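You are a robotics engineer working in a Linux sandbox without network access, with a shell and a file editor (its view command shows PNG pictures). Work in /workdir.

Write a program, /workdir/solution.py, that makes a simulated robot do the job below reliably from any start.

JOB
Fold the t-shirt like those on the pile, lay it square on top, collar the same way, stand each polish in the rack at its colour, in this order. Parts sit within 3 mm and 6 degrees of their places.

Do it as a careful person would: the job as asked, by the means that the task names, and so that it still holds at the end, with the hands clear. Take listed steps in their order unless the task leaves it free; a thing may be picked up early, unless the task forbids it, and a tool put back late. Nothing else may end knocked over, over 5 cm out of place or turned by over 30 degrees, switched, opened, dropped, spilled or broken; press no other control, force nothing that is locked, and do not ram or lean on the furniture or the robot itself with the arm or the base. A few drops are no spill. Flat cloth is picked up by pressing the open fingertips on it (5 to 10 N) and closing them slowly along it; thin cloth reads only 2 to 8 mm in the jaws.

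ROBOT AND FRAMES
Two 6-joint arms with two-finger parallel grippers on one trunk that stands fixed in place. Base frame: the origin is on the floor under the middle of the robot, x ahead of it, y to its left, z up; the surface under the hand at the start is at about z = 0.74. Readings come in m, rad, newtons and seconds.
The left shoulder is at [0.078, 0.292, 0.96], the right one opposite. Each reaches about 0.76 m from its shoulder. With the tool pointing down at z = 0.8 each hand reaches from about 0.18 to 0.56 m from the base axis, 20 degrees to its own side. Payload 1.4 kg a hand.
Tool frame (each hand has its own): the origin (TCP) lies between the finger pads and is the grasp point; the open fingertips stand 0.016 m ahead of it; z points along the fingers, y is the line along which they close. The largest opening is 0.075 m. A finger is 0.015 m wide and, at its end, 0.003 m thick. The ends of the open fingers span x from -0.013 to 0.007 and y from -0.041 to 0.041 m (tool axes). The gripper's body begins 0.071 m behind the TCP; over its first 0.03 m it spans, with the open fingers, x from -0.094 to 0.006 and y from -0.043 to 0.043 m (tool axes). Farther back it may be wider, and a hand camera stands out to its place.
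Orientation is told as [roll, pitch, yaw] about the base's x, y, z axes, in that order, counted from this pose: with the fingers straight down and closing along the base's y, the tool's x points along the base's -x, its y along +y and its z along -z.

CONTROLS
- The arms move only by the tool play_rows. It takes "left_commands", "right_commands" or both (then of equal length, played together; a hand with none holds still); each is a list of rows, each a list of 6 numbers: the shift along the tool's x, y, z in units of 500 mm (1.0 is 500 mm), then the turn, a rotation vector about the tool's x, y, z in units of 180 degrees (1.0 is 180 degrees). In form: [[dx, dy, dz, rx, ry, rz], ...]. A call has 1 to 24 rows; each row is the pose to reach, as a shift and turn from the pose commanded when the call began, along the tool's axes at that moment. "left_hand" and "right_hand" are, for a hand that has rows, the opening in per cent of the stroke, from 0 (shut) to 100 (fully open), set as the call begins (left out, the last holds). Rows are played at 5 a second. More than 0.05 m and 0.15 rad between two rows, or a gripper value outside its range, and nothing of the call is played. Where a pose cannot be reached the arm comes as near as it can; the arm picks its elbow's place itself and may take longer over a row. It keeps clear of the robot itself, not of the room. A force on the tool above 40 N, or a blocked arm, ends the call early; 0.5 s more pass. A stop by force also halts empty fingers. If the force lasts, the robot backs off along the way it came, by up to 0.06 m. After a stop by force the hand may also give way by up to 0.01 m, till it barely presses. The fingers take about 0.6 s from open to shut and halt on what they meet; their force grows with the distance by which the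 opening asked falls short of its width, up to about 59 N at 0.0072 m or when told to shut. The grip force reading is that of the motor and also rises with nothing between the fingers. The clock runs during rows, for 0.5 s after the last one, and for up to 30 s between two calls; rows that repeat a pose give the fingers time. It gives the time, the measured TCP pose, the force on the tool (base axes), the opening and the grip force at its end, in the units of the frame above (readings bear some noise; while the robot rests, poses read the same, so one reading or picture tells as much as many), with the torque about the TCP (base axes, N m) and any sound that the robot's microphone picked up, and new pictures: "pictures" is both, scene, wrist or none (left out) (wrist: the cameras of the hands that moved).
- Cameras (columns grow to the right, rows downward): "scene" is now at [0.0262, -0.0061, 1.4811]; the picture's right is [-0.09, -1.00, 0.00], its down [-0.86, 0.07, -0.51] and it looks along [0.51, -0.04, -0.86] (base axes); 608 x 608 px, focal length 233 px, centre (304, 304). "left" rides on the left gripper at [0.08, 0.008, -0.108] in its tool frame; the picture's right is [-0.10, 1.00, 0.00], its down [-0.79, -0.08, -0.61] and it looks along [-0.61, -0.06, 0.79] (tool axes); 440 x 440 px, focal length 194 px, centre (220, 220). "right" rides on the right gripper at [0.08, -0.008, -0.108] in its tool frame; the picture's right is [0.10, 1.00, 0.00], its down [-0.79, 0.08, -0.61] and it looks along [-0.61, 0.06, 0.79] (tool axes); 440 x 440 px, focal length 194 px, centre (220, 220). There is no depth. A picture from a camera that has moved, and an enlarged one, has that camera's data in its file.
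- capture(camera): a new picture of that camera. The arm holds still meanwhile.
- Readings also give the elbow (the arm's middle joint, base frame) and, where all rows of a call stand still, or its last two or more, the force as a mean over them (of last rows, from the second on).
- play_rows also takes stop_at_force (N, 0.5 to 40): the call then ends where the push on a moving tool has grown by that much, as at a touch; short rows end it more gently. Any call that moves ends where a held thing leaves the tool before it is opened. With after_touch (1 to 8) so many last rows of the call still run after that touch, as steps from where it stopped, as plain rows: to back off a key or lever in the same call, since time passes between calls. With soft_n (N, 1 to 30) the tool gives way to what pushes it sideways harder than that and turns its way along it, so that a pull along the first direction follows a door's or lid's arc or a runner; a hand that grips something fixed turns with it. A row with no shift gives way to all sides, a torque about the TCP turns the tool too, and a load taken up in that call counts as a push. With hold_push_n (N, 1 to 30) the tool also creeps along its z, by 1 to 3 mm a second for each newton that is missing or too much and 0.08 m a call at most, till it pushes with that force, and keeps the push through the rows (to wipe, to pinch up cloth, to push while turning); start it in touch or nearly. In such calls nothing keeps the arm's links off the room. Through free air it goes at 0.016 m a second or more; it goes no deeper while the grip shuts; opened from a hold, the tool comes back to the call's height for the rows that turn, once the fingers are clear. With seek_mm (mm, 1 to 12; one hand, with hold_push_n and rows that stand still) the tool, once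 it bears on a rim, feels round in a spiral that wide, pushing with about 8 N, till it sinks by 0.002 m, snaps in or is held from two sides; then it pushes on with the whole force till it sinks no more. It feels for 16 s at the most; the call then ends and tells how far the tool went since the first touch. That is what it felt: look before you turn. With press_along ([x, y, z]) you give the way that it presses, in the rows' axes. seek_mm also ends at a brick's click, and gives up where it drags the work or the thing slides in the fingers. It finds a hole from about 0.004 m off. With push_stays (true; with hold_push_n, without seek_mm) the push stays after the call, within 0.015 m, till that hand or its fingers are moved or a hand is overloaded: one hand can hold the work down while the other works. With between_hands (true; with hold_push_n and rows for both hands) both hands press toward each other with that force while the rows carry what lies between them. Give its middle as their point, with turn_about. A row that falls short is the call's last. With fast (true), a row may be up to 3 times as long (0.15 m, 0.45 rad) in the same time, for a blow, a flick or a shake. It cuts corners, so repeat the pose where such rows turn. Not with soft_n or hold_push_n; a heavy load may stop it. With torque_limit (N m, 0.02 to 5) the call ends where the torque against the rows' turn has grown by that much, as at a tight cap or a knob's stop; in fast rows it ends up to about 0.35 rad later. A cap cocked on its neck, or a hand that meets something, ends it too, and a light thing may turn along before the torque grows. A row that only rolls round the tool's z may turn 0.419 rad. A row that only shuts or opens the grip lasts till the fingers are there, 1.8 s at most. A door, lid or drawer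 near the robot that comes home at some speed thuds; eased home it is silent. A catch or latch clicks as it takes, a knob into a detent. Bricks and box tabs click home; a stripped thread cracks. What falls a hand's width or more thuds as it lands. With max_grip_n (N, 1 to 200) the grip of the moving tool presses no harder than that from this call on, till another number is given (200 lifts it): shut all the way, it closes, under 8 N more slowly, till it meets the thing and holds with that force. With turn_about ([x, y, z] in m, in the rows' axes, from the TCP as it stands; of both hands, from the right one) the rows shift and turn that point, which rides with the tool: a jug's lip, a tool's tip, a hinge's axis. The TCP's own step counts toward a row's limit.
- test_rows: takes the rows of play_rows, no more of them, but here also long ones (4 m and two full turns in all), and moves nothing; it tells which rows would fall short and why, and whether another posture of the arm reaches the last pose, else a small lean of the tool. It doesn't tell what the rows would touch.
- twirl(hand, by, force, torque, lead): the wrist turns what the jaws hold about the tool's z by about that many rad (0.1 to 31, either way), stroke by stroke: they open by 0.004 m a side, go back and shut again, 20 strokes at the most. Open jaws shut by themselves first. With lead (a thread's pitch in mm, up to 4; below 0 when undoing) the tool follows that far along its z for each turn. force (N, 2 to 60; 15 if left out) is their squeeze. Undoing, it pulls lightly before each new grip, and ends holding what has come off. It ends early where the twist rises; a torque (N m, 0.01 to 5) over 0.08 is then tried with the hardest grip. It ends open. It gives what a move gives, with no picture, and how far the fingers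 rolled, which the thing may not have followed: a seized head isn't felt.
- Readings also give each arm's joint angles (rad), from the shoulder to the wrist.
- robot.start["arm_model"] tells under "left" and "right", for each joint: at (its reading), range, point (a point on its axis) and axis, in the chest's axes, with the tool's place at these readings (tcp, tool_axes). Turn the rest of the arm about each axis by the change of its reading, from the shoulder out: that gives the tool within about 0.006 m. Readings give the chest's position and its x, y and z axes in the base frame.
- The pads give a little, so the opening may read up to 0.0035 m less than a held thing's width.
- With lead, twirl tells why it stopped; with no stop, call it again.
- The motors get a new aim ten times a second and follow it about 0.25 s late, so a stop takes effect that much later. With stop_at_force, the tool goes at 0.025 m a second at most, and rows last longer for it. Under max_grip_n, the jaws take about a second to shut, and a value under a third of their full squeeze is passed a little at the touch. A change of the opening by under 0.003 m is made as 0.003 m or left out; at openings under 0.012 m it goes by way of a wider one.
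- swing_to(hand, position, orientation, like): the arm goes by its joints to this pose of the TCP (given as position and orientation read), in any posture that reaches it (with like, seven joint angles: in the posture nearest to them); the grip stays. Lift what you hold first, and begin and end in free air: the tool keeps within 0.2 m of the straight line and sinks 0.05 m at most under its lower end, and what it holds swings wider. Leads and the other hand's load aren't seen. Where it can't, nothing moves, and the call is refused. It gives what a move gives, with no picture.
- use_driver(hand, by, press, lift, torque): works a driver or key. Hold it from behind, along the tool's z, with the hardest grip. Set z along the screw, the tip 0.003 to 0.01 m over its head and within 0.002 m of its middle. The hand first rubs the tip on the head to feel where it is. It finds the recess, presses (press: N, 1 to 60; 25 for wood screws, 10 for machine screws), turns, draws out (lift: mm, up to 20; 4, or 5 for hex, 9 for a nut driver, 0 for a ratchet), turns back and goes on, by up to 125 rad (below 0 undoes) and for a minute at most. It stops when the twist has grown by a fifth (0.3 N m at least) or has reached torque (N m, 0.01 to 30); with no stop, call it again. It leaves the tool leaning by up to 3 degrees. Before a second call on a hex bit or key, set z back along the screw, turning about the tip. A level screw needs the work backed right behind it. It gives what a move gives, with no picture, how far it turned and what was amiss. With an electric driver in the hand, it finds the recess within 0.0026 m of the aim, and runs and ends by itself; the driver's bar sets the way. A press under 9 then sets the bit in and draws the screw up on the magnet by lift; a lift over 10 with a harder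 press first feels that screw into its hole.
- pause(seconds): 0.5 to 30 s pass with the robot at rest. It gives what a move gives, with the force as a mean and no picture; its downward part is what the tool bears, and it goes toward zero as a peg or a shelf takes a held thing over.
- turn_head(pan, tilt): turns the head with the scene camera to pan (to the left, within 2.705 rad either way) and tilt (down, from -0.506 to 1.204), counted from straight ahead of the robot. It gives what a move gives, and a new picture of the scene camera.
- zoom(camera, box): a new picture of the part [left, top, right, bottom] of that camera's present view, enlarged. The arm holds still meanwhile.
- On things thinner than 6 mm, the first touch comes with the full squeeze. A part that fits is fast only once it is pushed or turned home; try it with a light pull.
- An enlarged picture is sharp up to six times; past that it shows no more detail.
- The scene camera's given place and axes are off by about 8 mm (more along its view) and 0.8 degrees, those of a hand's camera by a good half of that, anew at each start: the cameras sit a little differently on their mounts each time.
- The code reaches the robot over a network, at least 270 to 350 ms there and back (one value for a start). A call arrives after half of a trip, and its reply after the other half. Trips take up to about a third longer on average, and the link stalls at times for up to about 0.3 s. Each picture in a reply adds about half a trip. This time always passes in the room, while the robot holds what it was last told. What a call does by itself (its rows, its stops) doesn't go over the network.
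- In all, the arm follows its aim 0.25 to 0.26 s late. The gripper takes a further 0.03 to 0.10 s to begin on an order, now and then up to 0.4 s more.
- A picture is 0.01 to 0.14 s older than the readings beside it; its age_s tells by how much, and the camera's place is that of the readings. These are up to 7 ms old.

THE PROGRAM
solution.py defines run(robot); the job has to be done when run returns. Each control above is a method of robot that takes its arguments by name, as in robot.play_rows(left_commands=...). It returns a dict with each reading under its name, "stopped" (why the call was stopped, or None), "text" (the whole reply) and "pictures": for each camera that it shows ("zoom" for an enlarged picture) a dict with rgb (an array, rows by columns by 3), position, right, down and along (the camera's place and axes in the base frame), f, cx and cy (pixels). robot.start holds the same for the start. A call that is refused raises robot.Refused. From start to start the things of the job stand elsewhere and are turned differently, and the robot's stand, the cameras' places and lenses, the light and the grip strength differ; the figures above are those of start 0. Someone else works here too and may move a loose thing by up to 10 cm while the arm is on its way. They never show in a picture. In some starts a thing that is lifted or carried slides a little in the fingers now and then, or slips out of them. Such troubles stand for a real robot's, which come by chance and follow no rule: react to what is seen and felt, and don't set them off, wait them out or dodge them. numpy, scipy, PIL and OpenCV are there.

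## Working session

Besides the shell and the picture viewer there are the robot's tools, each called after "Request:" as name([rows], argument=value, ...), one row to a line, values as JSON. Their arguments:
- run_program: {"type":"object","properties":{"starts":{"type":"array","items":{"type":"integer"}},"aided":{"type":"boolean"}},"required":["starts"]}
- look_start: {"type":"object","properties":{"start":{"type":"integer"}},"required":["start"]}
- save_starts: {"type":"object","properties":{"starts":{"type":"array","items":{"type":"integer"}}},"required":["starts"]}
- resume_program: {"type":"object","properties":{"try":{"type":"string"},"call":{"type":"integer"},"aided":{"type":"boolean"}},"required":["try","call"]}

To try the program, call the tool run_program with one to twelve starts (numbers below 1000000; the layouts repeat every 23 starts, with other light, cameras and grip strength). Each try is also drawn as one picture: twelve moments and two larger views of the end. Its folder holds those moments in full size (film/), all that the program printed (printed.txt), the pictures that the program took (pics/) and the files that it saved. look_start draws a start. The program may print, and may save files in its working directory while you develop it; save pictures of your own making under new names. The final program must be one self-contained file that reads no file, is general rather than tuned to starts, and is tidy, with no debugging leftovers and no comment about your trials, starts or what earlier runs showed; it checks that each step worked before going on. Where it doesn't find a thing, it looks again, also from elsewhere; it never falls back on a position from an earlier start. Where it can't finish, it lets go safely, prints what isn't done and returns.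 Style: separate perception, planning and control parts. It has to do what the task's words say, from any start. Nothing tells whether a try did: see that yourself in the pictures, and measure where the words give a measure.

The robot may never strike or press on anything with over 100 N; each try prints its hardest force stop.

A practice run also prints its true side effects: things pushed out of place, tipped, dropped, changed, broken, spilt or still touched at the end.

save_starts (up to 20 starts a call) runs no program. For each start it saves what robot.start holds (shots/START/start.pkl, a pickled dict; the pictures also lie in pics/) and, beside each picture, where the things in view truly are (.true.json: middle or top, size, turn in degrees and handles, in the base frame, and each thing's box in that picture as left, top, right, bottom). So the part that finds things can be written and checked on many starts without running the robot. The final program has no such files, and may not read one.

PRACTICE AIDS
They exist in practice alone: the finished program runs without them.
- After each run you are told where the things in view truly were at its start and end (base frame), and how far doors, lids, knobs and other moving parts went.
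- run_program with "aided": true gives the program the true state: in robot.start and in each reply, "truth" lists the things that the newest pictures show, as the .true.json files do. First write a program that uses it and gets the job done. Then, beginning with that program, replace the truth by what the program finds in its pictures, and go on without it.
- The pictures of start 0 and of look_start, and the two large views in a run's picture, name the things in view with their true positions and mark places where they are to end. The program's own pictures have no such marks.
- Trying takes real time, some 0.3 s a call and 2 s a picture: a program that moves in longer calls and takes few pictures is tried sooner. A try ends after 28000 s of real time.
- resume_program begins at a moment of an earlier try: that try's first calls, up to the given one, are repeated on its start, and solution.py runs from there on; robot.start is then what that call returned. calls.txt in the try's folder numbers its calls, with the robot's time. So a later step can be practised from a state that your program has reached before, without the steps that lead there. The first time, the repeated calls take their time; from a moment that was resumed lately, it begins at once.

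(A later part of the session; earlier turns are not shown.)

```bash
cd /workdir; cat src/d_control.py
```

```text
# ======================================================================================
# Control
# ======================================================================================
LONGEST_ROW, WIDEST_ROW, ROWS_A_CALL = 0.046, 0.14, 24


class Arms:
    """Moves the hands through true poses and keeps track of what they were last told."""

    def __init__(self, robot):
        self.robot, self.reply = robot, robot.start
        self.models = {hand: Arm(hand) for hand in HANDS}
        self.told = {hand: self.reading(hand) for hand in HANDS}
        self.colours = {}

    def reading(self, hand):
        axes = Rotation.from_euler("xyz", self.reply[hand + "_orientation"]).as_matrix() @ TOOL_DOWN
        return np.array(self.reply[hand + "_position"]) + TIP * axes[:, 2], axes

    def pose(self, hand):
        return self.models[hand].true(self.reading(hand))

    def aim(self, hand):
        return self.models[hand].true(self.told[hand])

    def gap(self, hand):
        return self.reply[hand + "_finger_gap"]

    def squeeze(self, hand):
        return self.reply[hand + "_finger_force"]

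    def rows(self, hand, readings):
        start, frame = backed(self.told[hand], TIP)
        return [np.r_[frame.T @ (backed(reading, TIP)[0] - start) / 0.5,
                      Rotation.from_matrix(frame.T @ reading[1]).as_rotvec() / np.pi].tolist() for reading in readings]

    def play(self, readings, opening=None, **options):
        """One call, with one row for each pose as the arms read it. Tells whether it ran to its end."""
        for hand in readings:
            options[hand + "_commands"] = self.rows(hand, readings[hand])
            if opening is not None:
                options[hand + "_hand"] = float(np.clip(100 * opening / FULL_OPENING, 0, 100))
        self.reply = self.robot.play_rows(**options)
        done = not self.reply["stopped"] and "out of reach" not in self.reply["text"]
        if not done:
            self.reply = self.robot.pause(seconds=1.0)
        for hand in readings:
            self.told[hand] = readings[hand][-1] if done else self.reading(hand)
        return done

    def between(self, way, step):
        """Fills in a way of poses for one hand or two, so that no row is too long."""
        rows = {hand: [self.told[hand]] for hand in way}
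        for poses in zip(*way.values()):
            goals = {hand: self.models[hand].reading(pose) for hand, pose in zip(way, poses)}
            legs = {hand: (goals[hand][0] - rows[hand][-1][0], turn_between(rows[hand][-1][1], goals[hand][1]))
                    for hand in way}
            count = int(np.ceil(max(1e-6, *(max(length(shift) / step, length(turn) / WIDEST_ROW,
                                                (length(shift) + TIP * length(turn)) / 0.0495)
                                            for shift, turn in legs.values()))))
            for hand, (shift, turn) in legs.items():
                place, axes = rows[hand][-1]
                rows[hand] += [(place + shift * i / count, turned(axes, turn * i / count)) for i in range(1, count + 1)]
        return {hand: rows[hand][1:] for hand in way}

    def follow(self, way, step=LONGEST_ROW, opening=None, pictures=None, **options):
        """Goes straight from pose to pose. Tells whether it got to the last one."""
        rows = self.between(way, step)
        count = len(next(iter(rows.values())))
        for first in range(0, count, ROWS_A_CALL):
            if pictures and first + ROWS_A_CALL >= count:
                options["pictures"] = pictures
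            part = {hand: rows[hand][first:first + ROWS_A_CALL] for hand in rows}
            if not self.play(part, opening if first == 0 else None, **options):
                return False
        return True

    def swing(self, starts, goals):
        """The way from starts to goals on which the arms turn about their upright axes. It begins and ends gently."""
        waists = {hand: self.models[hand].waist for hand in goals}
        ends = {hand: (posture(waists[hand], *starts[hand]), posture(waists[hand], *goals[hand])) for hand in goals}

        def way(shares):
            return {hand: [pose_of(waists[hand], start + (end - start) * share) for share in shares]
                    for hand, (start, end) in ends.items()}

        pace = max(max(length(a[0] - b[0]) / LONGEST_ROW, length(turn_between(a[1], b[1])) / WIDEST_ROW)
                   for poses in way(np.linspace(0, 1, 9)).values() for a, b in zip(poses, poses[1:]))
        rising = np.minimum(np.arange(1, int(8.5 * pace) + 5), 4)
        speeds = np.minimum(rising, rising[::-1])
        return way(speeds.cumsum() / speeds.sum())

    def travel(self, *legs, opening=None):
        """Swings through free air to one set of poses after the other; if two hands get stuck, one at a time."""
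        def go(legs):
            starts = {hand: self.aim(hand) for hand in legs[0]}
            ways = [self.swing(*pair) for pair in zip([starts, *legs], legs)]
            return self.follow({hand: sum((way[hand] for way in ways), []) for hand in starts}, opening=opening)

        for _ in range(3):
            if go(legs):
                return
            for hand in legs[0]:
                go([{hand: legs[0][hand]}])
        raise Trouble("an arm could not get to where it was sent")

    def stay(self, hands, rows=1, opening=None, **options):
        return self.play({hand: [self.told[hand]] * rows for hand in hands}, opening, **options)

    def settle(self, hand, pose):
        """Goes slowly to a pose. Gives by how much it had to aim sideways of it for the soft arm to get there."""
        self.follow({hand: [pose] * 3}, 0.006)
        off = (pose[0] - self.pose(hand)[0]) * (1, 1, 0)
        if not 0.0015 < length(off) < 0.008:
            return np.zeros(3)
        self.follow({hand: [(pose[0] + off, pose[1])] * 3})
        return off

    def press(self, poses, force):
        """Brings the fingertips down on whatever lies at poses and bears on it with force (N)."""
        return self.follow({hand: [raised(pose, 0.005)] + [self.models[hand].pressing(pose, -force * UP)] * 4
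                            for hand, pose in poses.items()}, step=0.02)

    def shove(self, hand, poses, lift):
        """Pushes through poses a few at a time, and varies the lift of its aim so that the fingertips keep their
        height. Gives the last pose that it got to: it stops where they catch on the table or climb on the load."""
        for last in [*range(0, len(poses) - 1, 3), len(poses) - 1]:
            part = poses[max(0, (last - 1) // 3 * 3 + 1):last + 1]
            if not self.follow({hand: [raised(pose, lift) for pose in part]}, 0.017):
                return max(0, last - 2)
            short = poses[last][0] - self.pose(hand)[0]
            log('SHORT', (1000 * short).round(1), round(1000 * lift, 1))  #DBG
            if short[2] < -0.009:
                return last
            lift = np.clip(lift + 0.6 * short[2], -0.008, 0.008)
        onward = normalised((poses[-1][0] - poses[-2][0]) * (1, 1, 0))
        if short @ onward > 0.004:
            self.follow({hand: [raised((poses[-1][0] + min(short @ onward, 0.015) * onward, poses[-1][1]), lift)]})
        return last

    def level_with(self, hand, height):
        """The pose straight over or under the hand at a height over the table."""
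        place, axes = self.aim(hand)
        return self.models[hand].nearest(at_height(place[:2], TABLE + height), axes, 0.49)

    def rise(self, hands, height):
        self.travel({hand: self.level_with(hand, height) for hand in hands})

    def look(self, hand, pose=None):
        """A picture from the hand's camera, taken at a pose or where the hand is."""
        if pose:
            self.travel({hand: pose})
        self.stay([hand], pictures="wrist")
        return self.view(hand, self.reply["pictures"][hand])

    def close_up(self, hand, point, reach):
        """An enlarged picture from the hand's camera of what is within reach of a point."""
        view = self.view(hand, self.reply["pictures"][hand])
        half = int(np.clip(view.focal * reach / length(point - view.position), 30, 220))
        column, row = np.clip(view.pixels(point), half, view.rgb.shape[0] - half).astype(int).tolist()
        reply = self.robot.zoom(camera=hand, box=[column - half, row - half, column + half, row + half])
        return self.view(hand, reply["pictures"]["zoom"])

    def view(self, hand, data):
        picture = Picture(data, self.colours[hand])
        return picture.corrected(self.models[hand].camera_error(self.reading(hand), picture.position))

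    def park(self, *hands):
        self.travel({hand: self.models[hand].nearest(*PARKED[hand]) for hand in hands})

    def withdraw(self):
        """Sets down whatever the hands hold, lets go of it and takes them out of the way."""
        holding = [hand for hand in HANDS if self.squeeze(hand) > 5 and self.gap(hand) > 0.0008]
        if holding:
            with contextlib.suppress(Trouble, self.robot.Refused):
                self.follow({hand: [self.level_with(hand, 0.036)] for hand in holding}, 0.015)
            self.stay(holding, 3, opening=0.028)
        for hand in HANDS:
            with contextlib.suppress(Trouble, self.robot.Refused):
                self.rise([hand], max(0.17, self.pose(hand)[0][2] - TABLE))
                self.park(hand)


class Head:
    """Takes pictures of the table with the head camera."""
    DIRECTIONS = ((-0.15, 1.05), (0.2, 0.95), (-0.5, 0.95))

    def __init__(self, robot):
        self.robot = robot
        self.colour = self.error = self.whole = None

    def face_table(self):
        self.turn(*self.DIRECTIONS[0])

    def turn(self, pan, tilt):
        data = self.robot.turn_head(pan=pan, tilt=tilt)["pictures"]["scene"]
        self.colour = table_colour(data)
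        self.error = head_camera_error(Picture(data, self.colour))
        self.whole = Picture(data, self.colour).corrected(self.error)

    def look(self, middle, reach):
        """An enlarged picture of the table within reach of a place."""
        pixels = self.whole.pixels(at_height(np.asarray(middle) + reach * unit(np.arange(0, 360, 30)), TABLE + 0.02))
        size = self.whole.rgb.shape[0]
        half = int(min(np.ptp(pixels, axis=0).max(), size) / 2)
        column, row = np.clip((pixels.min(0) + pixels.max(0)) / 2, half, size - half).astype(int).tolist()
        reply = self.robot.zoom(camera="scene", box=[column - half, row - half, column + half, row + half])
        return Picture(reply["pictures"]["zoom"], self.colour).corrected(self.error)

    def looks(self, middle, reach):
        """Pictures of a place with the head turned this way and that, for as long as they are asked for."""
        yield self.look(middle, reach)
        for direction in self.DIRECTIONS[::-1]:
            self.turn(*direction)
            yield self.look(middle, reach + 0.04)
```

```bash
cd /workdir; cat src/e_job.py
```

```text
# ======================================================================================
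# The job
# ======================================================================================
class Folder:
    """Folds the shirt onto the pile."""
    PRESS, LAYER = 8, 0.0016

    def __init__(self, arms, head):
        self.arms, self.head = arms, head
        self.shirt = self.half = self.mark = self.pile = self.home = None
        self.loaded = False

    def find_shirt(self):
        """Measures the flat shirt, and gives the picture that shows it."""
        middle = (0.5, -0.14)
        for picture in self.head.looks(middle, 0.42):
            for garment in find_garments(picture, middle, (0.36, 0.4), CLOTH_TOP)[:1]:
                self.shirt = Shirt(picture, garment)
                log('SHIRT', self.shirt.frame, self.shirt.width, self.shirt.length)  #DBG
                if abs(self.shirt.length - 2 * PILE_LENGTH) < 0.06:
                    return picture
        raise Trouble("no flat shirt is in sight")

    def calibrate_arm(self, hand, target):
        """Learns an arm's errors by looking at the flat shirt with its camera. Tells whether its views agree."""
        shots = []
        for place, heading, tilt, towards in CALIBRATION_VIEWS[hand]:
            self.arms.travel({hand: self.arms.models[hand].nearest(place, attitude(heading, tilt * unit(towards)))})
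            self.arms.stay([hand], pictures="wrist")
            shots.append((self.arms.reading(hand), self.arms.reply["pictures"][hand]))
        self.arms.park(hand)
        colour = table_colour(shots[0][1])
        model, agreement = calibrated(hand, [(reading, Picture(data, colour)) for reading, data in shots], target)
        log('CAL', hand, agreement, np.degrees(model.error[:6]).round(1), (1000 * model.error[6:]).round())  #DBG
        self.arms.models[hand], self.arms.colours[hand] = model, colour
        return agreement > 0.45

    def calibrate(self):
        picture = self.find_shirt()
        for _ in range(3):
            target, before = Target(picture, self.shirt), self.shirt.frame
            agreed = all([self.calibrate_arm(hand, target) for hand in HANDS])
            picture = self.find_shirt()
            if agreed and self.shirt.frame.near(before, 0.005, 1.5):
                return
        raise Trouble("the hands' cameras do not agree with the head's")

    def hover(self, fold, points):
        """Brings the open fingers to just over the cloth. If cloth has left these points meanwhile, they go back."""
        poses = fold.pinch()
        above = {hand: self.arms.models[hand].nearest(*raised(pose, 0.1)) for hand, pose in poses.items()}
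        self.arms.travel(above, {hand: raised(pose, 0.025) for hand, pose in poses.items()}, opening=fold.OPENING)
        if not has_moved(self.head.look(points[:, :2].mean(0), 0.38), points):
            return True
        self.arms.travel(above)
        self.arms.park(*HANDS)
        return False

    def layers(self, hand):
        """How many layers of cloth a hand has pinched up, judged by its gap as that would be at a full squeeze."""
        return (self.arms.gap(hand) - 0.00003 * (58 - self.arms.squeeze(hand))) / self.LAYER

    def pinch(self, fold, wanted, needed):
        """Pinches the cloth up with both hands; a hand that has fewer layers than wanted tries again."""
        hands = HANDS
        for attempt in range(3):
            poses = {hand: fold.pinch()[hand] for hand in hands}
            if attempt:
                self.arms.stay(hands, 2, opening=0.028)
                self.arms.follow({hand: [raised(self.arms.pose(hand), 0.025)] for hand in hands})
                self.arms.follow({hand: [raised(poses[hand], 0.025)] * 3 for hand in hands}, opening=fold.OPENING)
            self.arms.press(poses, self.PRESS + 2 * attempt)
            log('PRESSED', {h: (1000 * (self.arms.pose(h)[0] - poses[h][0])).round() for h in poses})  #DBG
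            self.arms.stay(hands, opening=0.0, max_grip_n=7)
            self.arms.stay(hands, opening=0.0, max_grip_n=200)
            self.arms.stay(hands, 2)
            log('LAYERS', {h: round(self.layers(h), 2) for h in HANDS})  #DBG
            hands = [hand for hand in HANDS if self.layers(hand) < wanted]
            if not hands or attempt == 2:
                break
            fold.vary(hands)
        if any(self.layers(hand) < needed for hand in HANDS):
            raise Trouble("the shirt could not be pinched up")

    def lay_down(self, fold, step):
        """Lifts the pinched shirt, lays it down and lets go."""
        lifted = self.arms.follow(fold.lift(), 0.04) and self.arms.stay(HANDS, 3)
        held = all(self.arms.gap(hand) > 0.0008 for hand in HANDS)
        log('HANGS', lifted, {h: round(self.layers(h), 2) for h in HANDS})  #DBG
        if isinstance(fold, SideFold): self.head.look((0.45, -0.4), 0.5)  #DBG
        self.arms.follow(fold.lay(), step)
        self.arms.stay(HANDS, 2, opening=0.028)
        if not self.arms.follow(fold.leave(), 0.03):
            self.arms.rise(HANDS, 0.17)
        if not held:
            raise Trouble("the shirt slipped out of the fingers")

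    def fold_in_half(self):
        for _ in range(3):
            self.find_shirt()
            fold = HalfFold(self.arms.models, self.shirt, HALF_FOLD_PLACE)
            if self.hover(fold, self.shirt.points):
                break
        else:
            raise Trouble("the shirt does not stay in its place")
        self.pinch(fold, 1.4, 0.6)
        self.lay_down(fold, 0.04)
        self.find_half()

    def find_half(self):
        """Measures the half-folded shirt and checks it."""
        self.arms.park(*HANDS)
        middle = HALF_FOLD_PLACE.origin
        for picture in self.head.looks(middle, 0.36):
            snap(picture, 'a_half', HALF_FOLD_PLACE, 0.748, 0.3)  #DBG
            for garment in find_garments(picture, middle, (0.36, 0.3), HalfFolded.TOP)[:1]:
                self.half = HalfFolded(picture, garment, self.shirt)
                log('HALF', self.half.frame, self.half.likeness, self.half.length)  #DBG
                if self.half.likeness > 0.6 and abs(self.half.length - PILE_LENGTH) < 0.05:
                    return
        raise Trouble("the shirt does not lie folded in half")

    def search_pile(self):
        """Looks for the pile all over its side of the table."""
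        self.arms.park("right")
        middle = Frame((0.45, -0.5), 0)
        for picture in self.head.looks(middle.origin, 0.36):
            pile = self.mark.find(picture, middle, 0.2, 180)
            log('SEARCH', pile, self.mark.likeness)  #DBG
            if pile:
                return pile
        raise Trouble("the pile is not in sight")

    def view_pile(self, place):
        return self.arms.look("right", view_of(self.arms.models["right"], place, 0.33, 100))

    def find_pile(self, expected):
        """Looks down on the pile with the right hand's camera."""
        for _ in range(3):
            picture = self.view_pile(expected.to_base(self.mark.offset))
            pile = self.mark.find(picture, expected, 0.07, 36)
            log('PILE', pile, 'expected', expected, self.mark.likeness)  #DBG
            if pile and length(pile.origin - expected.origin) < 0.05:
                return pile
            expected = pile or self.search_pile()
        return expected

    def push(self, push):
        """One push at the pile. Gives where that should have left it."""
        model, start, reached = self.arms.models["right"], raised(push.clear[0], push.lift), 0
        self.arms.travel({"right": model.nearest(*raised(start, 0.11))}, {"right": raised(start, 0.018)},
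                         opening=push.opening)
        self.arms.follow({"right": [start]}, 0.0065)
        if self.arms.pose("right")[0][2] < start[0][2] + 0.012:
            reached = self.arms.shove("right", push.poses, push.lift)
            RECORD[-1][3]['push'] = push.poses, push.opening, self.pile.row, self.plan  #DBG
            self.arms.follow({"right": [model.nearest(*raised(push.clear[reached], 0.008))]}, 0.018)
        log('REACHED', reached, len(push.poses) - 1)  #DBG
        self.arms.rise(["right"], 0.13)
        return push.outcomes[reached]

    def slide_pile(self, berth):
        """Pushes the pile into a berth. Gives how far off it ends, as a share of the leeway."""
        keep_out = None if self.loaded else self.half.frame.moved(-PILE_LENGTH / 2 - 0.01)
        pusher = Pusher(self.arms.models["right"], self.loaded, self.shirt.frame.origin[0] - 0.03, keep_out)
        for _ in range(9):
            if berth.miss(self.pile.row) < 1:
                break
            push = pusher.next_push(self.pile, berth)
            log('PLAN', *pusher.last_plan); self.plan = pusher.last_plan  #DBG
            self.pile = self.find_pile(self.push(push))
        return berth.miss(self.pile.row)

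    def fetch_pile(self):
        self.mark = PileMark(self.shirt.pattern, PILE_TOP - 0.003, PILE_PRINT)
        self.home = self.pile = self.find_pile(self.search_pile())
        if self.slide_pile(Berth(PILE_STAGE, STAGE_LEEWAY)) > 1.5:
            raise Trouble("the pile did not get to where both hands reach it")

    def fold_onto_pile(self):
        for attempt in range(3):
            if attempt:
                self.pile = self.find_pile(self.pile)
            self.find_half()
            fold = SideFold(self.arms.models, self.half.frame, self.pile)
            if self.hover(fold, np.r_[self.half.points, pile_points(self.pile)]):
                break
        else:
            raise Trouble("the shirt or the pile does not stay in its place")
        self.pinch(fold, 2.5, 1.4)
        self.loaded = True
        self.lay_down(fold, 0.03)
        self.arms.park("left")
        self.inspect()

    def inspect(self):
        """Checks the folded shirt, and learns where its print lies on the pile."""
        expected = self.pile.to_base(PILE_PRINT)
        picture = self.view_pile(expected)
        keep('laid', self, picture, pile=self.pile.row, truth=self.arms.reply.get('truth')); snap(picture, 'c_laid', self.pile, 0.795, 0.2)  #DBG
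        place = (find_emblems(picture, expected, 0.12, LAID_TOP) + [self.pile.origin])[0]
        pattern = print_pattern(picture, Frame(place, self.pile.angle), LAID_TOP)
        self.mark = PileMark(pattern, LAID_TOP, self.pile.to_local(place))
        if not lies_neatly(picture, self.pile, self.shirt):
            raise Trouble("the shirt does not lie neatly on the pile")

    def return_pile(self):
        if self.home is None:
            return
        miss = self.slide_pile(Berth(self.home, HOME_LEEWAY))
        self.arms.park("right")
        snap(self.head.look(self.pile.origin, 0.23), 'd_end', self.pile, 0.795, 0.2)  #DBG
        if miss > 2:
            raise Trouble("the pile did not get back to its place")
```

```bash
cd /workdir; cat src/a_geometry.py src/c_planning.py
```

```text
"""Folds a t-shirt onto a pile of folded ones and stands nail polishes in their rack.

The left hand cannot reach the pile, and a neat fold takes two hands. So the pile is slid to
where both hands reach, the shirt is folded onto it, and the pile is slid back to its place.

Lengths are in metres and angles in degrees unless a name says otherwise. A pose is a pair of the
fingertips' place and the tool's axes, both in the base frame.
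"""
import collections
import contextlib
import copy

import cv2
import numpy as np
from scipy import ndimage, optimize, stats
from scipy.spatial.transform import Rotation

# ======================================================================================
# Geometry
# ======================================================================================
HANDS = ("left", "right")
UP = np.array([0.0, 0.0, 1.0])
TABLE = 0.74
TOOL_DOWN = np.diag([-1.0, 1.0, -1.0])
FULL_OPENING = 0.075
TIP = 0.016                                   # fingertips ahead of the TCP
LENS = np.array([0.08, 0.0, -0.108 - TIP])    # hand camera, from the fingertips in tool axes
WAIST = {"left": np.array([0.06, 0.3, 0.96]),  # on each arm's upright axis, level with its shoulder
         "right": np.array([0.06, -0.3, 0.96])}
SHOULDER_OUT, UPPER_ARM, FOREARM, WRIST_LINK, WRIST_ZERO = 0.02, 0.264, 0.2523, 0.074, 1.331
HAND = np.array([0.044, 0.0, 0.166 + TIP])    # from the last two axes to the fingertips
STIFFNESS = np.array([80.0, 80.0, 80.0, 10.0, 10.0, 10.0])  # of the joints, N m / rad


class Trouble(Exception):
    """A step could not be done."""


def unit(angle):
    angle = np.radians(angle)
    return np.stack([np.cos(angle), np.sin(angle)], -1)


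def bearing(vector):
    vector = np.asarray(vector)
    return np.degrees(np.arctan2(vector[..., 1], vector[..., 0]))


def wrap(angle):
    return (angle + 180) % 360 - 180


def length(vector):
    return np.linalg.norm(vector, axis=-1)


def normalised(vector):
    return vector / length(vector)[..., None]


def at_height(xy, z):
    xy = np.asarray(xy, float)
    return np.concatenate([xy, np.broadcast_to(z, xy.shape[:-1])[..., None]], -1)


def turn_between(first, second):
    """The rotation vector (rad, base axes) that takes one set of axes to another."""
    return Rotation.from_matrix(second @ first.T).as_rotvec()


def turned(axes, rotation_vector):
    rotations = Rotation.from_rotvec(np.reshape(rotation_vector, (-1, 3))).as_matrix()
    return rotations.reshape(np.shape(rotation_vector) + (3,)) @ axes


class Frame:
    """A place on the table with a direction; its coordinates run ahead and to the left."""

    def __init__(self, origin, angle):
        self.origin, self.angle = np.array(origin[:2], float), float(angle)
        self.ahead, self.left, self.row = unit(angle), unit(angle + 90), np.r_[self.origin, angle]

    def point(self, ahead, left=0.0):
        return self.origin + np.multiply.outer(ahead, self.ahead) + np.multiply.outer(left, self.left)

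    def to_base(self, local):
        local = np.asarray(local, float)
        return self.point(local[..., 0], local[..., 1])

    def to_local(self, xy):
        offset = np.asarray(xy)[..., :2] - self.origin
        return np.stack([offset @ self.ahead, offset @ self.left], -1)

    def moved(self, ahead=0.0, left=0.0, turn=0.0):
        return Frame(self.point(ahead, left), self.angle + turn)

    def towards(self, other, share):
        return Frame(self.origin + share * (other.origin - self.origin),
                     self.angle + share * wrap(other.angle - self.angle))

    def near(self, other, distance, angle):
        return length(self.origin - other.origin) <= distance and abs(wrap(self.angle - other.angle)) <= angle


def tilted(axes, tilt):
    """Axes after the fingers have swung along the level vector tilt, by as many degrees as that is long."""
    tilt = np.radians(tilt)
    return turned(axes, np.stack([tilt[..., 1], -tilt[..., 0], 0 * tilt[..., 0]], -1))


def attitude(heading, tilt=(0.0, 0.0)):
    """Tool axes: fingers down with the camera behind as seen along heading, then tilted."""
    return tilted(turned(TOOL_DOWN, np.multiply.outer(np.radians(heading), UP)), tilt)


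def raised(pose, height):
    return pose[0] + height * UP, pose[1]


def backed(pose, distance):
    return pose[0] - distance * pose[1][:, 2], pose[1]


def at_plate(x, y, z):
    """Whether a hand camera would meet the plate that the robot's arms stand on."""
    return (x < 0.21) & (abs(y) < 0.49) & (z < 0.92)


def posture(waist, place, axes):
    """Swing, reach and height of the wrist, and lean, side tilt and roll of the tool (rad)."""
    x, z = axes[..., 0], axes[..., 2]
    wrist = place - axes @ HAND - waist
    out = wrist[..., :2]
    radial = at_height(out / length(out)[..., None], 0.0)
    lean = np.arctan2((z * radial).sum(-1), -z[..., 2])
    side = np.arcsin(np.clip((z * np.cross(UP, radial)).sum(-1), -1, 1))
    unrolled = -(np.cos(lean)[..., None] * radial + np.sin(lean)[..., None] * UP)
    roll = np.arctan2(-(np.cross(unrolled, x) * z).sum(-1), (unrolled * x).sum(-1))
    return np.array([np.arctan2(out[..., 1], out[..., 0]), length(out), wrist[..., 2], lean, side, roll])


def pose_of(waist, stance):
    """The inverse of posture."""
    swing, reach, height, lean, side, roll = stance
    radial = np.array([np.cos(swing), np.sin(swing), 0.0])
    unrolled = -(np.cos(lean) * radial + np.sin(lean) * UP)
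    z = np.cos(side) * (np.sin(lean) * radial - np.cos(lean) * UP) + np.sin(side) * np.cross(UP, radial)
    x = np.cos(roll) * unrolled - np.sin(roll) * np.cross(z, unrolled)
    axes = np.stack([x, np.cross(z, x), z], 1)
    return waist + height * UP + reach * radial + axes @ HAND, axes


def arm_bend(stance):
    """Span from shoulder to forearm's end, the upper arm's slant and the wrist's pitch (rad)."""
    _, reach, height, lean, _, _ = stance
    out = reach - WRIST_LINK * np.sin(lean) - SHOULDER_OUT
    up = height + WRIST_LINK * np.cos(lean)
    span = np.hypot(out, up)
    cosine = (UPPER_ARM ** 2 + span ** 2 - FOREARM ** 2) / (2 * UPPER_ARM * span)
    slant = np.arctan2(out, up) - np.arccos(np.clip(cosine, -1, 1))
    rise = np.arctan2(up - UPPER_ARM * np.cos(slant), out - UPPER_ARM * np.sin(slant))
    return span, slant, WRIST_ZERO - lean + rise


def joint_axes(waist, pose):
    """A point and a direction for each joint's axis, from the shoulder out."""
    stance = posture(waist, *pose)
    swing, reach, height, lean, _, _ = stance
    slant = arm_bend(stance)[1]
    radial = np.array([np.cos(swing), np.sin(swing), 0.0])
    across = np.array([-radial[1], radial[0], 0.0])
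    shoulder = waist + SHOULDER_OUT * radial
    elbow = shoulder + UPPER_ARM * (np.sin(slant) * radial + np.cos(slant) * UP)
    wrist = waist + height * UP + reach * radial
    link = np.sin(lean) * radial - np.cos(lean) * UP
    return (np.array([waist, shoulder, elbow, wrist - WRIST_LINK * link, wrist, wrist]),
            np.array([UP, across, across, across, np.cross(link, across), pose[1][:, 2]]))


def bent(pose, joints, turns):
    """The pose after each of the joints has turned by so much (rad)."""
    place, axes = pose
    rotations = Rotation.from_rotvec(joints[1] * turns[:, None]).as_matrix()
    for point, rotation in zip(joints[0][::-1], rotations[::-1]):
        place, axes = point + rotation @ (place - point), rotation @ axes
    return place, axes


class Arm:
    """What an arm can reach, and how its true poses differ from those that it reads.

    error holds the six joints' offsets, a shift of the whole arm, its droop with reach, and the
    shift and turn of the camera on its mount.
    """
    ERROR_SPREAD = np.array([0.012] * 3 + [0.05] * 3 + [0.015, 0.015, 0.008, 0.012] + [0.003] * 3 + [0.005] * 3)
    USUAL_DROOP = 0.02

    def __init__(self, hand, error=np.zeros(16)):
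        self.hand, self.error = hand, error
        self.waist = WAIST[hand] + error[6:9]

    def offsets(self, joints):
        reach = length((joints[0][3] - joints[0][0])[:2])
        return self.error[:6] + self.error[9] * (reach - 0.35) * np.eye(6)[1]

    def true(self, reading):
        pose = reading[0] + self.error[6:9], reading[1]
        joints = joint_axes(self.waist, pose)
        return bent(pose, joints, self.offsets(joints))

    def reading(self, pose):
        joints = joint_axes(self.waist, pose)
        place, axes = bent(pose, joints, -self.offsets(joints))
        return place - self.error[6:9], axes

    def camera_error(self, reading, lens):
        """Shift and turn from where the hand camera is said to be to where it is."""
        place, axes = self.true(reading)
        true_lens = place + axes @ (reading[1].T @ (lens - reading[0]) + self.error[10:13])
        return np.r_[true_lens - lens, turn_between(reading[1], turned(axes, axes @ self.error[13:]))]

    def bearing(self, place):
        return bearing(np.asarray(place)[..., :2] - self.waist[:2])

    def reaches(self, place, axes, span_limit=0.5):
        stance = posture(self.waist, place, axes)
        span, _, pitch = arm_bend(stance)
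        lens = place + axes @ LENS
        return ((span < span_limit) & (span > 0.17) & (abs(pitch) < 1.42) & (abs(stance[4]) < 1.4)
                & (abs(stance[5]) < 2.02 - abs(self.error[5])) & (lens[..., 2] > TABLE + 0.032)
                & ~at_plate(*np.moveaxis(lens, -1, 0)))

    def nearest(self, place, axes, span_limit=0.5, level=False):
        """The reachable pose at a place that is tilted least from the axes wanted; if asked, with level jaws."""
        place, best = np.asarray(place, float), np.zeros(2)
        if not self.reaches(place, axes, span_limit):
            for step, count in ((6.0, 20), (1.0, 12)):
                steps = step * np.arange(-count, count + 1)
                tilts = best + (np.outer(steps, unit(bearing(axes[:, 1]) + 90)) if level
                                else np.stack(np.meshgrid(steps, steps), -1).reshape(-1, 2))
                tilts = tilts[self.reaches(place, tilted(axes, tilts), span_limit)]
                if not len(tilts):
                    raise Trouble(f"the {self.hand} hand cannot reach {np.round(place, 2)}")
                best = tilts[length(tilts).argmin()]
        return place, tilted(axes, best)

    def pressing(self, pose, force, contact=None):
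        """The pose to aim at so that the soft arm, held up at pose, bears with force (N) on a contact or its tips."""
        points, axes = joints = joint_axes(self.waist, pose)
        levers = (pose[0] if contact is None else contact) - points
        return bent(pose, joints, (np.cross(levers, force) * axes).sum(1) / STIFFNESS)



# ======================================================================================
# Planning
# ======================================================================================
PARKED = {"left": ((0.25, 0.58, 0.93), attitude(56, 5 * unit(56))),
          "right": ((0.16, -0.64, 0.93), attitude(-74, 5 * unit(-74)))}
CALIBRATION_VIEWS = {  # place, heading, tilt and its direction: the shirt is seen from all of them
    "left": [((0.36, 0.05, 0.90), -45, 0, 0), ((0.30, 0.12, 1.05), -40, 12, -40), ((0.33, -0.1, 0.84), 0, 15, -55),
             ((0.5, -0.12, 0.84), -45, 42, -45), ((0.58, 0.05, 0.86), -100, 22, -30)],
    "right": [((0.36, -0.2, 0.90), 20, 0, 0), ((0.45, 0.0, 0.86), -50, 5, 35), ((0.55, -0.1, 0.84), 22, 30, 22),
              ((0.6, -0.28, 0.86), 90, 15, 0), ((0.30, -0.25, 1.05), 20, 12, 20)]}
POLISH_VIEWS = ((0.26, 0.2, 1.0), 5), ((0.3, 0.45, 1.0), -35)
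HALF_FOLD_PLACE = Frame((0.50, -0.065), 72)   # within both hands' reach, as is the pile's place beside it
PILE_STAGE, STAGE_LEEWAY, HOME_LEEWAY = Frame((0.405, -0.348), 82), (0.027, 0.018, 11), (0.018, 0.018, 8)


def by_hand(steps):
    return {hand: [step[hand] for step in steps] for hand in steps[0]}


class HalfFold:
    """Both hands pinch the shirt's waist, lift it so that its halves hang back to back, and lay it down."""
    OPENING, INSET, WAIST_LINE, HANG, TAUT = 0.05, 0.035, 0.245, 0.265, 0.002

    def __init__(self, models, shirt, goal):
        self.models, self.goal = models, goal
        self.line, self.spread = shirt.frame.moved(self.WAIST_LINE), shirt.width / 2 - self.INSET

    def hands(self, line, height, taut=TAUT, lean=0.0, level=False):
        poses = {}
        for hand, side in zip(HANDS, (1, -1)):
            place = at_height(line.point(0, side * (self.spread + taut)), TABLE + height)
            axes = attitude(line.angle - 90, lean * line.ahead * (hand == "right"))
            poses[hand] = self.models[hand].nearest(place, axes, 0.495, level)
        return poses

    def pinch(self):
        return self.hands(self.line, 0.002, taut=0.0, level=True)

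    def vary(self, hands):
        """The grips stay where they are, as the fold depends on them."""

    def lift(self):
        top, start = self.line.moved(0.06), self.goal.moved(PILE_LENGTH / 2 + self.OPENING / 2)
        return by_hand([self.hands(self.line.towards(top, t), 0.03 + 0.27 * t) for t in (0.1, 0.4, 0.7, 1)]
                       + [self.hands(Frame(top.towards(start, t * t).origin, top.towards(start, t).angle), 0.3)
                          for t in np.linspace(0.125, 1, 8)])

    def lay(self):
        return by_hand([self.hands(self.goal.moved(PILE_LENGTH * (0.5 - t) + self.OPENING / 2),
                                   self.HANG + (0.012 - self.HANG) * t, lean=28 * t) for t in np.linspace(0, 1, 9)])

    def leave(self):
        fold = self.goal.moved(self.OPENING / 2 - PILE_LENGTH / 2)
        return by_hand([self.hands(fold.moved(-back), height, lean=28) for back, height in ((0.025, 0.045), (0.04, 0.12))])


class SideFold:
    """Both hands pinch the half-folded shirt along its left fold line and lift it, so that the left
    side hangs behind the rest. Lowered onto the pile in a zigzag, the right side goes under first."""
    OPENING, LINE, GRIPS, TAUT = 0.072, 0.11, {"left": 0.08, "right": -0.10}, 0.007
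    HANG, LEAN, TOE_IN, AHEAD, SKEW = 0.38, 20, 20, 0.01, 0
    BEND, END = np.array([-0.1055, 0.193]), np.array([0.085, 0.015])  # of the zigzag: left of and over the pile's top

    def __init__(self, models, half, pile):
        self.models, self.line, self.pile = models, half.moved(0, self.LINE), pile.moved(self.AHEAD)
        self.grips = dict(self.GRIPS)

    def hands(self, line, z, carried=1.0, lean=0.0):
        poses = {}
        for hand, side in zip(HANDS, (1, -1)):
            place = at_height(line.point(self.grips[hand] + side * self.TAUT * (carried > 0)), z)
            heading = line.angle + (180 if hand == "left" else -10 * carried)
            axes = attitude(heading, -side * self.TOE_IN * line.ahead - lean * line.left)
            poses[hand] = self.models[hand].nearest(place, axes, 0.503 if hand == "left" else 0.495, not carried)
        return poses

    def line_at(self, left, done=0.0):
        """The hands' line over the pile. Its stiff, folded end is kept farther out till the last stroke is done."""
        return self.pile.moved(self.GRIPS["left"], left, self.SKEW * (1 - done)).moved(-self.GRIPS["left"])

    def over_pile(self, left, height, done=0.0):
        return self.hands(self.line_at(left, done), PILE_TOP + height, lean=self.LEAN * done)

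    def pinch(self):
        return self.hands(self.line, TABLE + 0.004, carried=0.0)

    def vary(self, hands):
        """Moves these hands' grips on to cloth that still lies flat."""
        for hand in hands:
            self.grips[hand] = self.GRIPS[hand] * (0.75 if self.grips[hand] == self.GRIPS[hand] else 1)

    def lift(self):
        top, start = self.line.moved(0, -0.08), self.line_at(self.BEND[0] + self.HANG - self.BEND[1])
        rise = PILE_TOP + self.HANG - TABLE
        return by_hand([self.hands(self.line.towards(top, t), TABLE + rise * t, 0.01) for t in (0.1, 0.3, 0.5, 0.7, 0.9)]
                       + [self.hands(top.towards(start, t), TABLE + rise, t) for t in (0.25, 0.5, 0.75, 1)])

    def lay(self):
        there = [self.BEND + t * (self.HANG - self.BEND[1]) for t in (0.75, 0.5, 0.25, 0)]
        back = [(*(self.BEND + t * (self.END - self.BEND)), t) for t in np.linspace(0.1, 1, 10)]
        return by_hand([self.over_pile(*step) for step in there + back])

    def leave(self):
        return by_hand([self.hands(self.pile.moved(ahead, self.END[0] + out), PILE_TOP + self.END[1] + up, lean=self.LEAN)
                        for ahead, out, up in ((0, 0.012, 0.018), (0.004, 0.022, 0.036), (0.015, 0.024, 0.07), (0.03, 0.024, 0.11))])


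class Pusher:
    """Plans how the fingertips push the pile by its lower shirt.

    A steady push moves the pile along an arc, and each arc needs one line of force. Places of the
    pile are rows of x, y and angle here.
    """
    # The straight part of each side: its inward normal, its distance from the middle, and its two ends.
    SIDES = np.array([(-3, 0.121, -0.062, 0.052), (87, 0.104, -0.055, 0.07),
                      (180, 0.114, -0.057, 0.05), (270, 0.098, -0.07, 0.06)])
    LEVER_SQUARED, SLANT, STANDOFF, CLEARANCE, LONGEST, DRAG = 0.008, 13, 0.033, 0.005, 0.15, 1.4
    GRIPPER = np.array([(x, side * (0.003 + 0.34 * back), -back) for back in np.arange(0, 0.071, 0.005)
                        for x in (0.007, -0.009 - 0.65 * back) for side in (-1, 1)]
                       + [(x, y, -0.087) for x in (0.006, -0.094) for y in (-0.043, 0.043)]
                       + [(x, y, -0.115) for x in (0.06, 0.1) for y in (-0.025, 0.025)])

    def __init__(self, arm, loaded, table_edge, keep_out=None):
        self.arm, self.table_edge, self.keep_out = arm, table_edge, keep_out
        self.random = np.random.default_rng(0)
        stances = [self.stance(turn, upright + tilt, side_tilt, loaded)
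                   for turn, upright in ((180, 0), (90, 19), (-90, 19), (0, 33)) for tilt in (11, 4, 0, -6, -13, -20)
                   for side_tilt in (0, -10, 10, -20, 20, -28, 28, -36, 36, -44, 44)]
        self.stances = sorted((stance for stance in stances if stance.cost < 0.3), key=lambda stance: stance.cost)
        self.costs = np.array([stance.cost for stance in self.stances] + [np.inf])
        self.lenses = np.array([(stance.offset + stance.axes @ LENS)[:2] for stance in self.stances]).T
        contacts = arm.waist[:2] + np.arange(0.15, 0.75, 0.01)[:, None, None] * unit(0)
        self.reachable = np.stack([arm.reaches(*self.pose(contacts, np.arange(0, 360, 5), stance), 0.492)
                                   for stance in self.stances], -1)

    def stance(self, turn, tilt, side_tilt, loaded):
        """How the hand stands for a push along x: turned, tilted away from the pile and tilted along its side."""
        slope = np.tan(np.radians([tilt, side_tilt]))
        axes = attitude(turn, np.degrees(np.arctan(length(slope))) * slope / (length(slope) + 1e-9))
        points = self.GRIPPER @ axes.T
        height = points[:, 2] - points[:, 2].min() + self.CLEARANCE
        touching = np.where(height < self.CLEARANCE + 0.004, points[:, 0], -1).argmax()
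        overhang = points[(height > 0.028) & (height < (0.09 if loaded else 0.045)), 0].max() - points[touching, 0]
        jaws_level = turn % 180 == 0 and side_tilt == 0
        cost = ((30 * max(0, overhang + 0.004) if loaded else 12 * max(0, overhang + 0.001)) + 0.001 * abs(side_tilt)
                + 0.0003 * abs(tilt) + 0.06 * (not jaws_level) + (height[-8:].min() < 0.02))
        offset = np.r_[-points[touching, 0], 0 if jaws_level else -points[touching, 1], self.CLEARANCE - points[:, 2].min()]
        return Stance(cost, axes, offset, FULL_OPENING * jaws_level)

    @staticmethod
    def pose(contact, normal, stance):
        turn = turned(np.eye(3), np.multiply.outer(np.radians(normal), UP))
        return at_height(contact, TABLE) + turn @ stance.offset, turn @ stance.axes

    @staticmethod
    def along(starts, ends, share):
        """Where the pile is after a share of the arcs from starts to ends."""
        shift, turn = ends[..., :2] - starts[..., :2], wrap(ends[..., 2] - starts[..., 2])
        chord = length(shift) * share * np.sinc(turn * share / 360) / np.sinc(turn / 360)
        return at_height(starts[..., :2] + chord[..., None] * unit(bearing(shift) + turn * (share - 1) / 2),
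                         starts[..., 2] + turn * share)

    def lines(self, starts, ends):
        """For each arc: the side that is pushed, the slant of the force, and where along the side it bears."""
        shift, turn = ends[..., :2] - starts[..., :2], wrap(ends[..., 2] - starts[..., 2])
        direction = bearing(shift) - turn / 2 - starts[..., 2]
        side = self.SIDES[np.rint(direction / 90).astype(int) % 4]
        slant = wrap(direction - side[..., 0])
        lever = self.LEVER_SQUARED * 2 * np.sin(np.radians(turn / 2)) / (length(shift) + 1e-6)
        return side, slant, -(lever + side[..., 1] * np.sin(np.radians(slant))) / np.cos(np.radians(slant))

    @staticmethod
    def contact(places, side, offset, standoff=0.0):
        normal = places[..., 2] + side[..., 0]
        back = (side[..., 1] + standoff)[..., None] * unit(normal)
        return places[..., :2] - back + offset[..., None] * unit(normal + 90), normal

    def rated(self, starts, ends):
        """The cost of each arc, and the best stance for it."""
        starts, ends = np.broadcast_arrays(starts, ends)
        costs, choices = np.full(starts.shape[:-1], np.inf), np.zeros(starts.shape[:-1], int)
        side, slant, offset = self.lines(starts, ends)
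        room = np.minimum(offset - side[..., 2], side[..., 3] - offset)
        possible = (abs(slant) < self.SLANT) & (room > 0)
        starts, ends, side, slant, offset, room = (values[possible] for values in (starts, ends, side, slant, offset, room))
        usable, off_limits = True, 0.0
        for share, standoff in ((0, self.STANDOFF), (0, 0), (0.33, 0), (0.67, 0), (1, 0), (1, self.STANDOFF / 2)):
            places = self.along(starts, ends, share)
            contact, normal = self.contact(places, side, offset, standoff)
            out = contact - self.arm.waist[:2]
            usable = usable & self.reachable[np.clip(np.rint(100 * length(out) - 15), 0, 59).astype(int),
                                             np.rint((normal - bearing(out)) / 5).astype(int) % 72]
            usable &= ~at_plate(contact[:, :1] + unit(-normal) @ self.lenses,
                                contact[:, 1:] + unit(90 - normal) @ self.lenses, TABLE)
            off_limits = np.maximum(off_limits, self.trespass(places, contact) if share else 0)
        choices[possible] = np.where(usable.any(1), usable.argmax(1), -1)
        costs[possible] = (0.1 + length(ends[:, :2] - starts[:, :2]) + self.costs[choices[possible]] + 10 * off_limits
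                           + 0.08 * (slant / self.SLANT) ** 2 + 3 * np.maximum(0, 0.015 - room))
        return costs, choices

    def trespass(self, places, contact):
        """How far the pile comes too near the table's edges, or it or the fingers the shirt."""
        worst = np.maximum(0, np.maximum(self.table_edge + 0.13 - places[:, 0], -0.625 - places[:, 1]))
        if self.keep_out:
            extent = abs(unit(places[:, 2] - self.keep_out.angle)) @ [PILE_LENGTH / 2, PILE_WIDTH / 2]
            worst = np.maximum(worst, self.keep_out.to_local(places)[:, 0] + extent)
            worst = np.maximum(worst, self.keep_out.to_local(contact)[:, 0] + 0.04)
        return worst

    def neighbours(self, place, backwards):
        """Places that one push leads to from a place, or from which one leads there."""
        chord = 0.012 * 25 ** self.random.random(24000)
        others = place + np.c_[chord[:, None] * unit(360 * self.random.random(24000)),
                               600 * chord * self.random.uniform(-1, 1, 24000)]
        return others[(self.rated(others, place) if backwards else self.rated(place, others))[0] < 1]

    def improved(self, here, plans, berth):
        """The cost and the first place of the best plan that is found round some with equally many pushes."""
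        for spread in (0.02, 0.012, 0.007, 0.004, 0.002, 0.0):
            miss = berth.miss(plans[:, -1])
            costs = self.rated(np.insert(plans[:, :-1], 0, here, 1), plans)[0].sum(1) + np.where(miss < 0.6, 0.1 * miss, np.inf)
            best = plans[costs.argsort()[:30]]
            steps = self.random.normal(size=(60,) + best.shape) * (spread, spread, 400 * spread)
            plans = np.concatenate([best, *(best + steps * (self.random.random(steps.shape[:-1] + (1,)) < 0.7))])
        return costs.min(), best[0, 0]

    def next_place(self, here, berth):
        """Where the first push of the cheapest plan of up to three leads."""
        firsts, lasts = self.neighbours(here, False), self.neighbours(berth.middle, True)
        ends = berth.middle + self.random.uniform(-0.6, 0.6, (1000, 1, 3)) * berth.leeway
        halfway = np.concatenate([firsts, lasts, [here]])[:, None]
        detours = np.stack(np.broadcast_arrays(np.r_[firsts[:200], [here]][:, None], np.r_[lasts[:150], [here]]), 2)
        options = [self.improved(here, plans, berth) for plans in (
            ends, np.insert(halfway, 1, berth.middle, 1), np.insert(detours.reshape(-1, 2, 3), 2, berth.middle, 1))]
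        cost, place = min(options, key=lambda option: option[0])
        self.last_plan = [round(o[0], 3) for o in options] + [9]  #DBG
        if cost == np.inf:
            raise Trouble("the pile cannot be pushed to where it is needed")
        return place

    def next_push(self, pile, berth):
        """The next push, cut short if it is too long to be foreseen well."""
        there = self.next_place(pile.row, berth)
        side, slant, offset = self.lines(pile.row, there)
        stance = self.stances[self.rated(pile.row[None], there)[1][0]]
        sweep = np.hypot(length(there[:2] - pile.origin), np.sqrt(self.LEVER_SQUARED) * np.radians(wrap(there[2] - pile.angle)))
        share = 1 / np.ceil(sweep / (self.LONGEST + stance.opening * 2))
        places = self.along(pile.row, there, np.linspace(0, share, 2 + int(share * sweep / 0.015)))
        if stance.opening:
            offset = np.clip(offset, side[2] + 0.03, side[3] - 0.03)
        self.last_plan += [side[0], round(float(slant)), round(float(offset), 3), places[-1]]  #DBG
        poses, clear = (list(zip(*self.pose(*self.contact(places, side, offset, standoff), stance)))
                        for standoff in (0.0, self.STANDOFF))
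        braced = self.arm.pressing(poses[0], at_height(self.DRAG * unit(pile.angle + side[0]), 0.0))
        return Push(poses, clear, stance.opening, (braced[0] - poses[0][0])[2], [Frame(place, place[2]) for place in places])


Stance = collections.namedtuple("Stance", "cost axes offset opening")
Push = collections.namedtuple("Push", "poses clear opening lift outcomes")


class Berth:
    """Where the pile is wanted, with the leeway in x, y and angle."""

    def __init__(self, frame, leeway):
        self.middle, self.leeway = frame.row, np.array(leeway)

    def miss(self, places):
        """How far off places are, as a share of the leeway."""
        return length(wrap(places - self.middle) / self.leeway)


def view_of(arm, place, height, turn):
    """A pose in which the hand's camera looks down on a place from a height above the table, past the fingers."""
    heading = arm.bearing(place) + turn
    for inward in np.arange(0.0, 0.4, 0.02):
        lens = at_height(place - inward * unit(arm.bearing(place)), TABLE + height)
        lean = np.degrees(np.arctan2(inward, height))
        axes = tilted(attitude(heading, -10 * unit(heading)), lean * unit(arm.bearing(place)))
        if arm.reaches(lens - axes @ LENS, axes, 0.49):
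            return lens - axes @ LENS, axes
    raise Trouble(f"the {arm.hand} hand cannot get a view of {np.round(place, 2)}")
```

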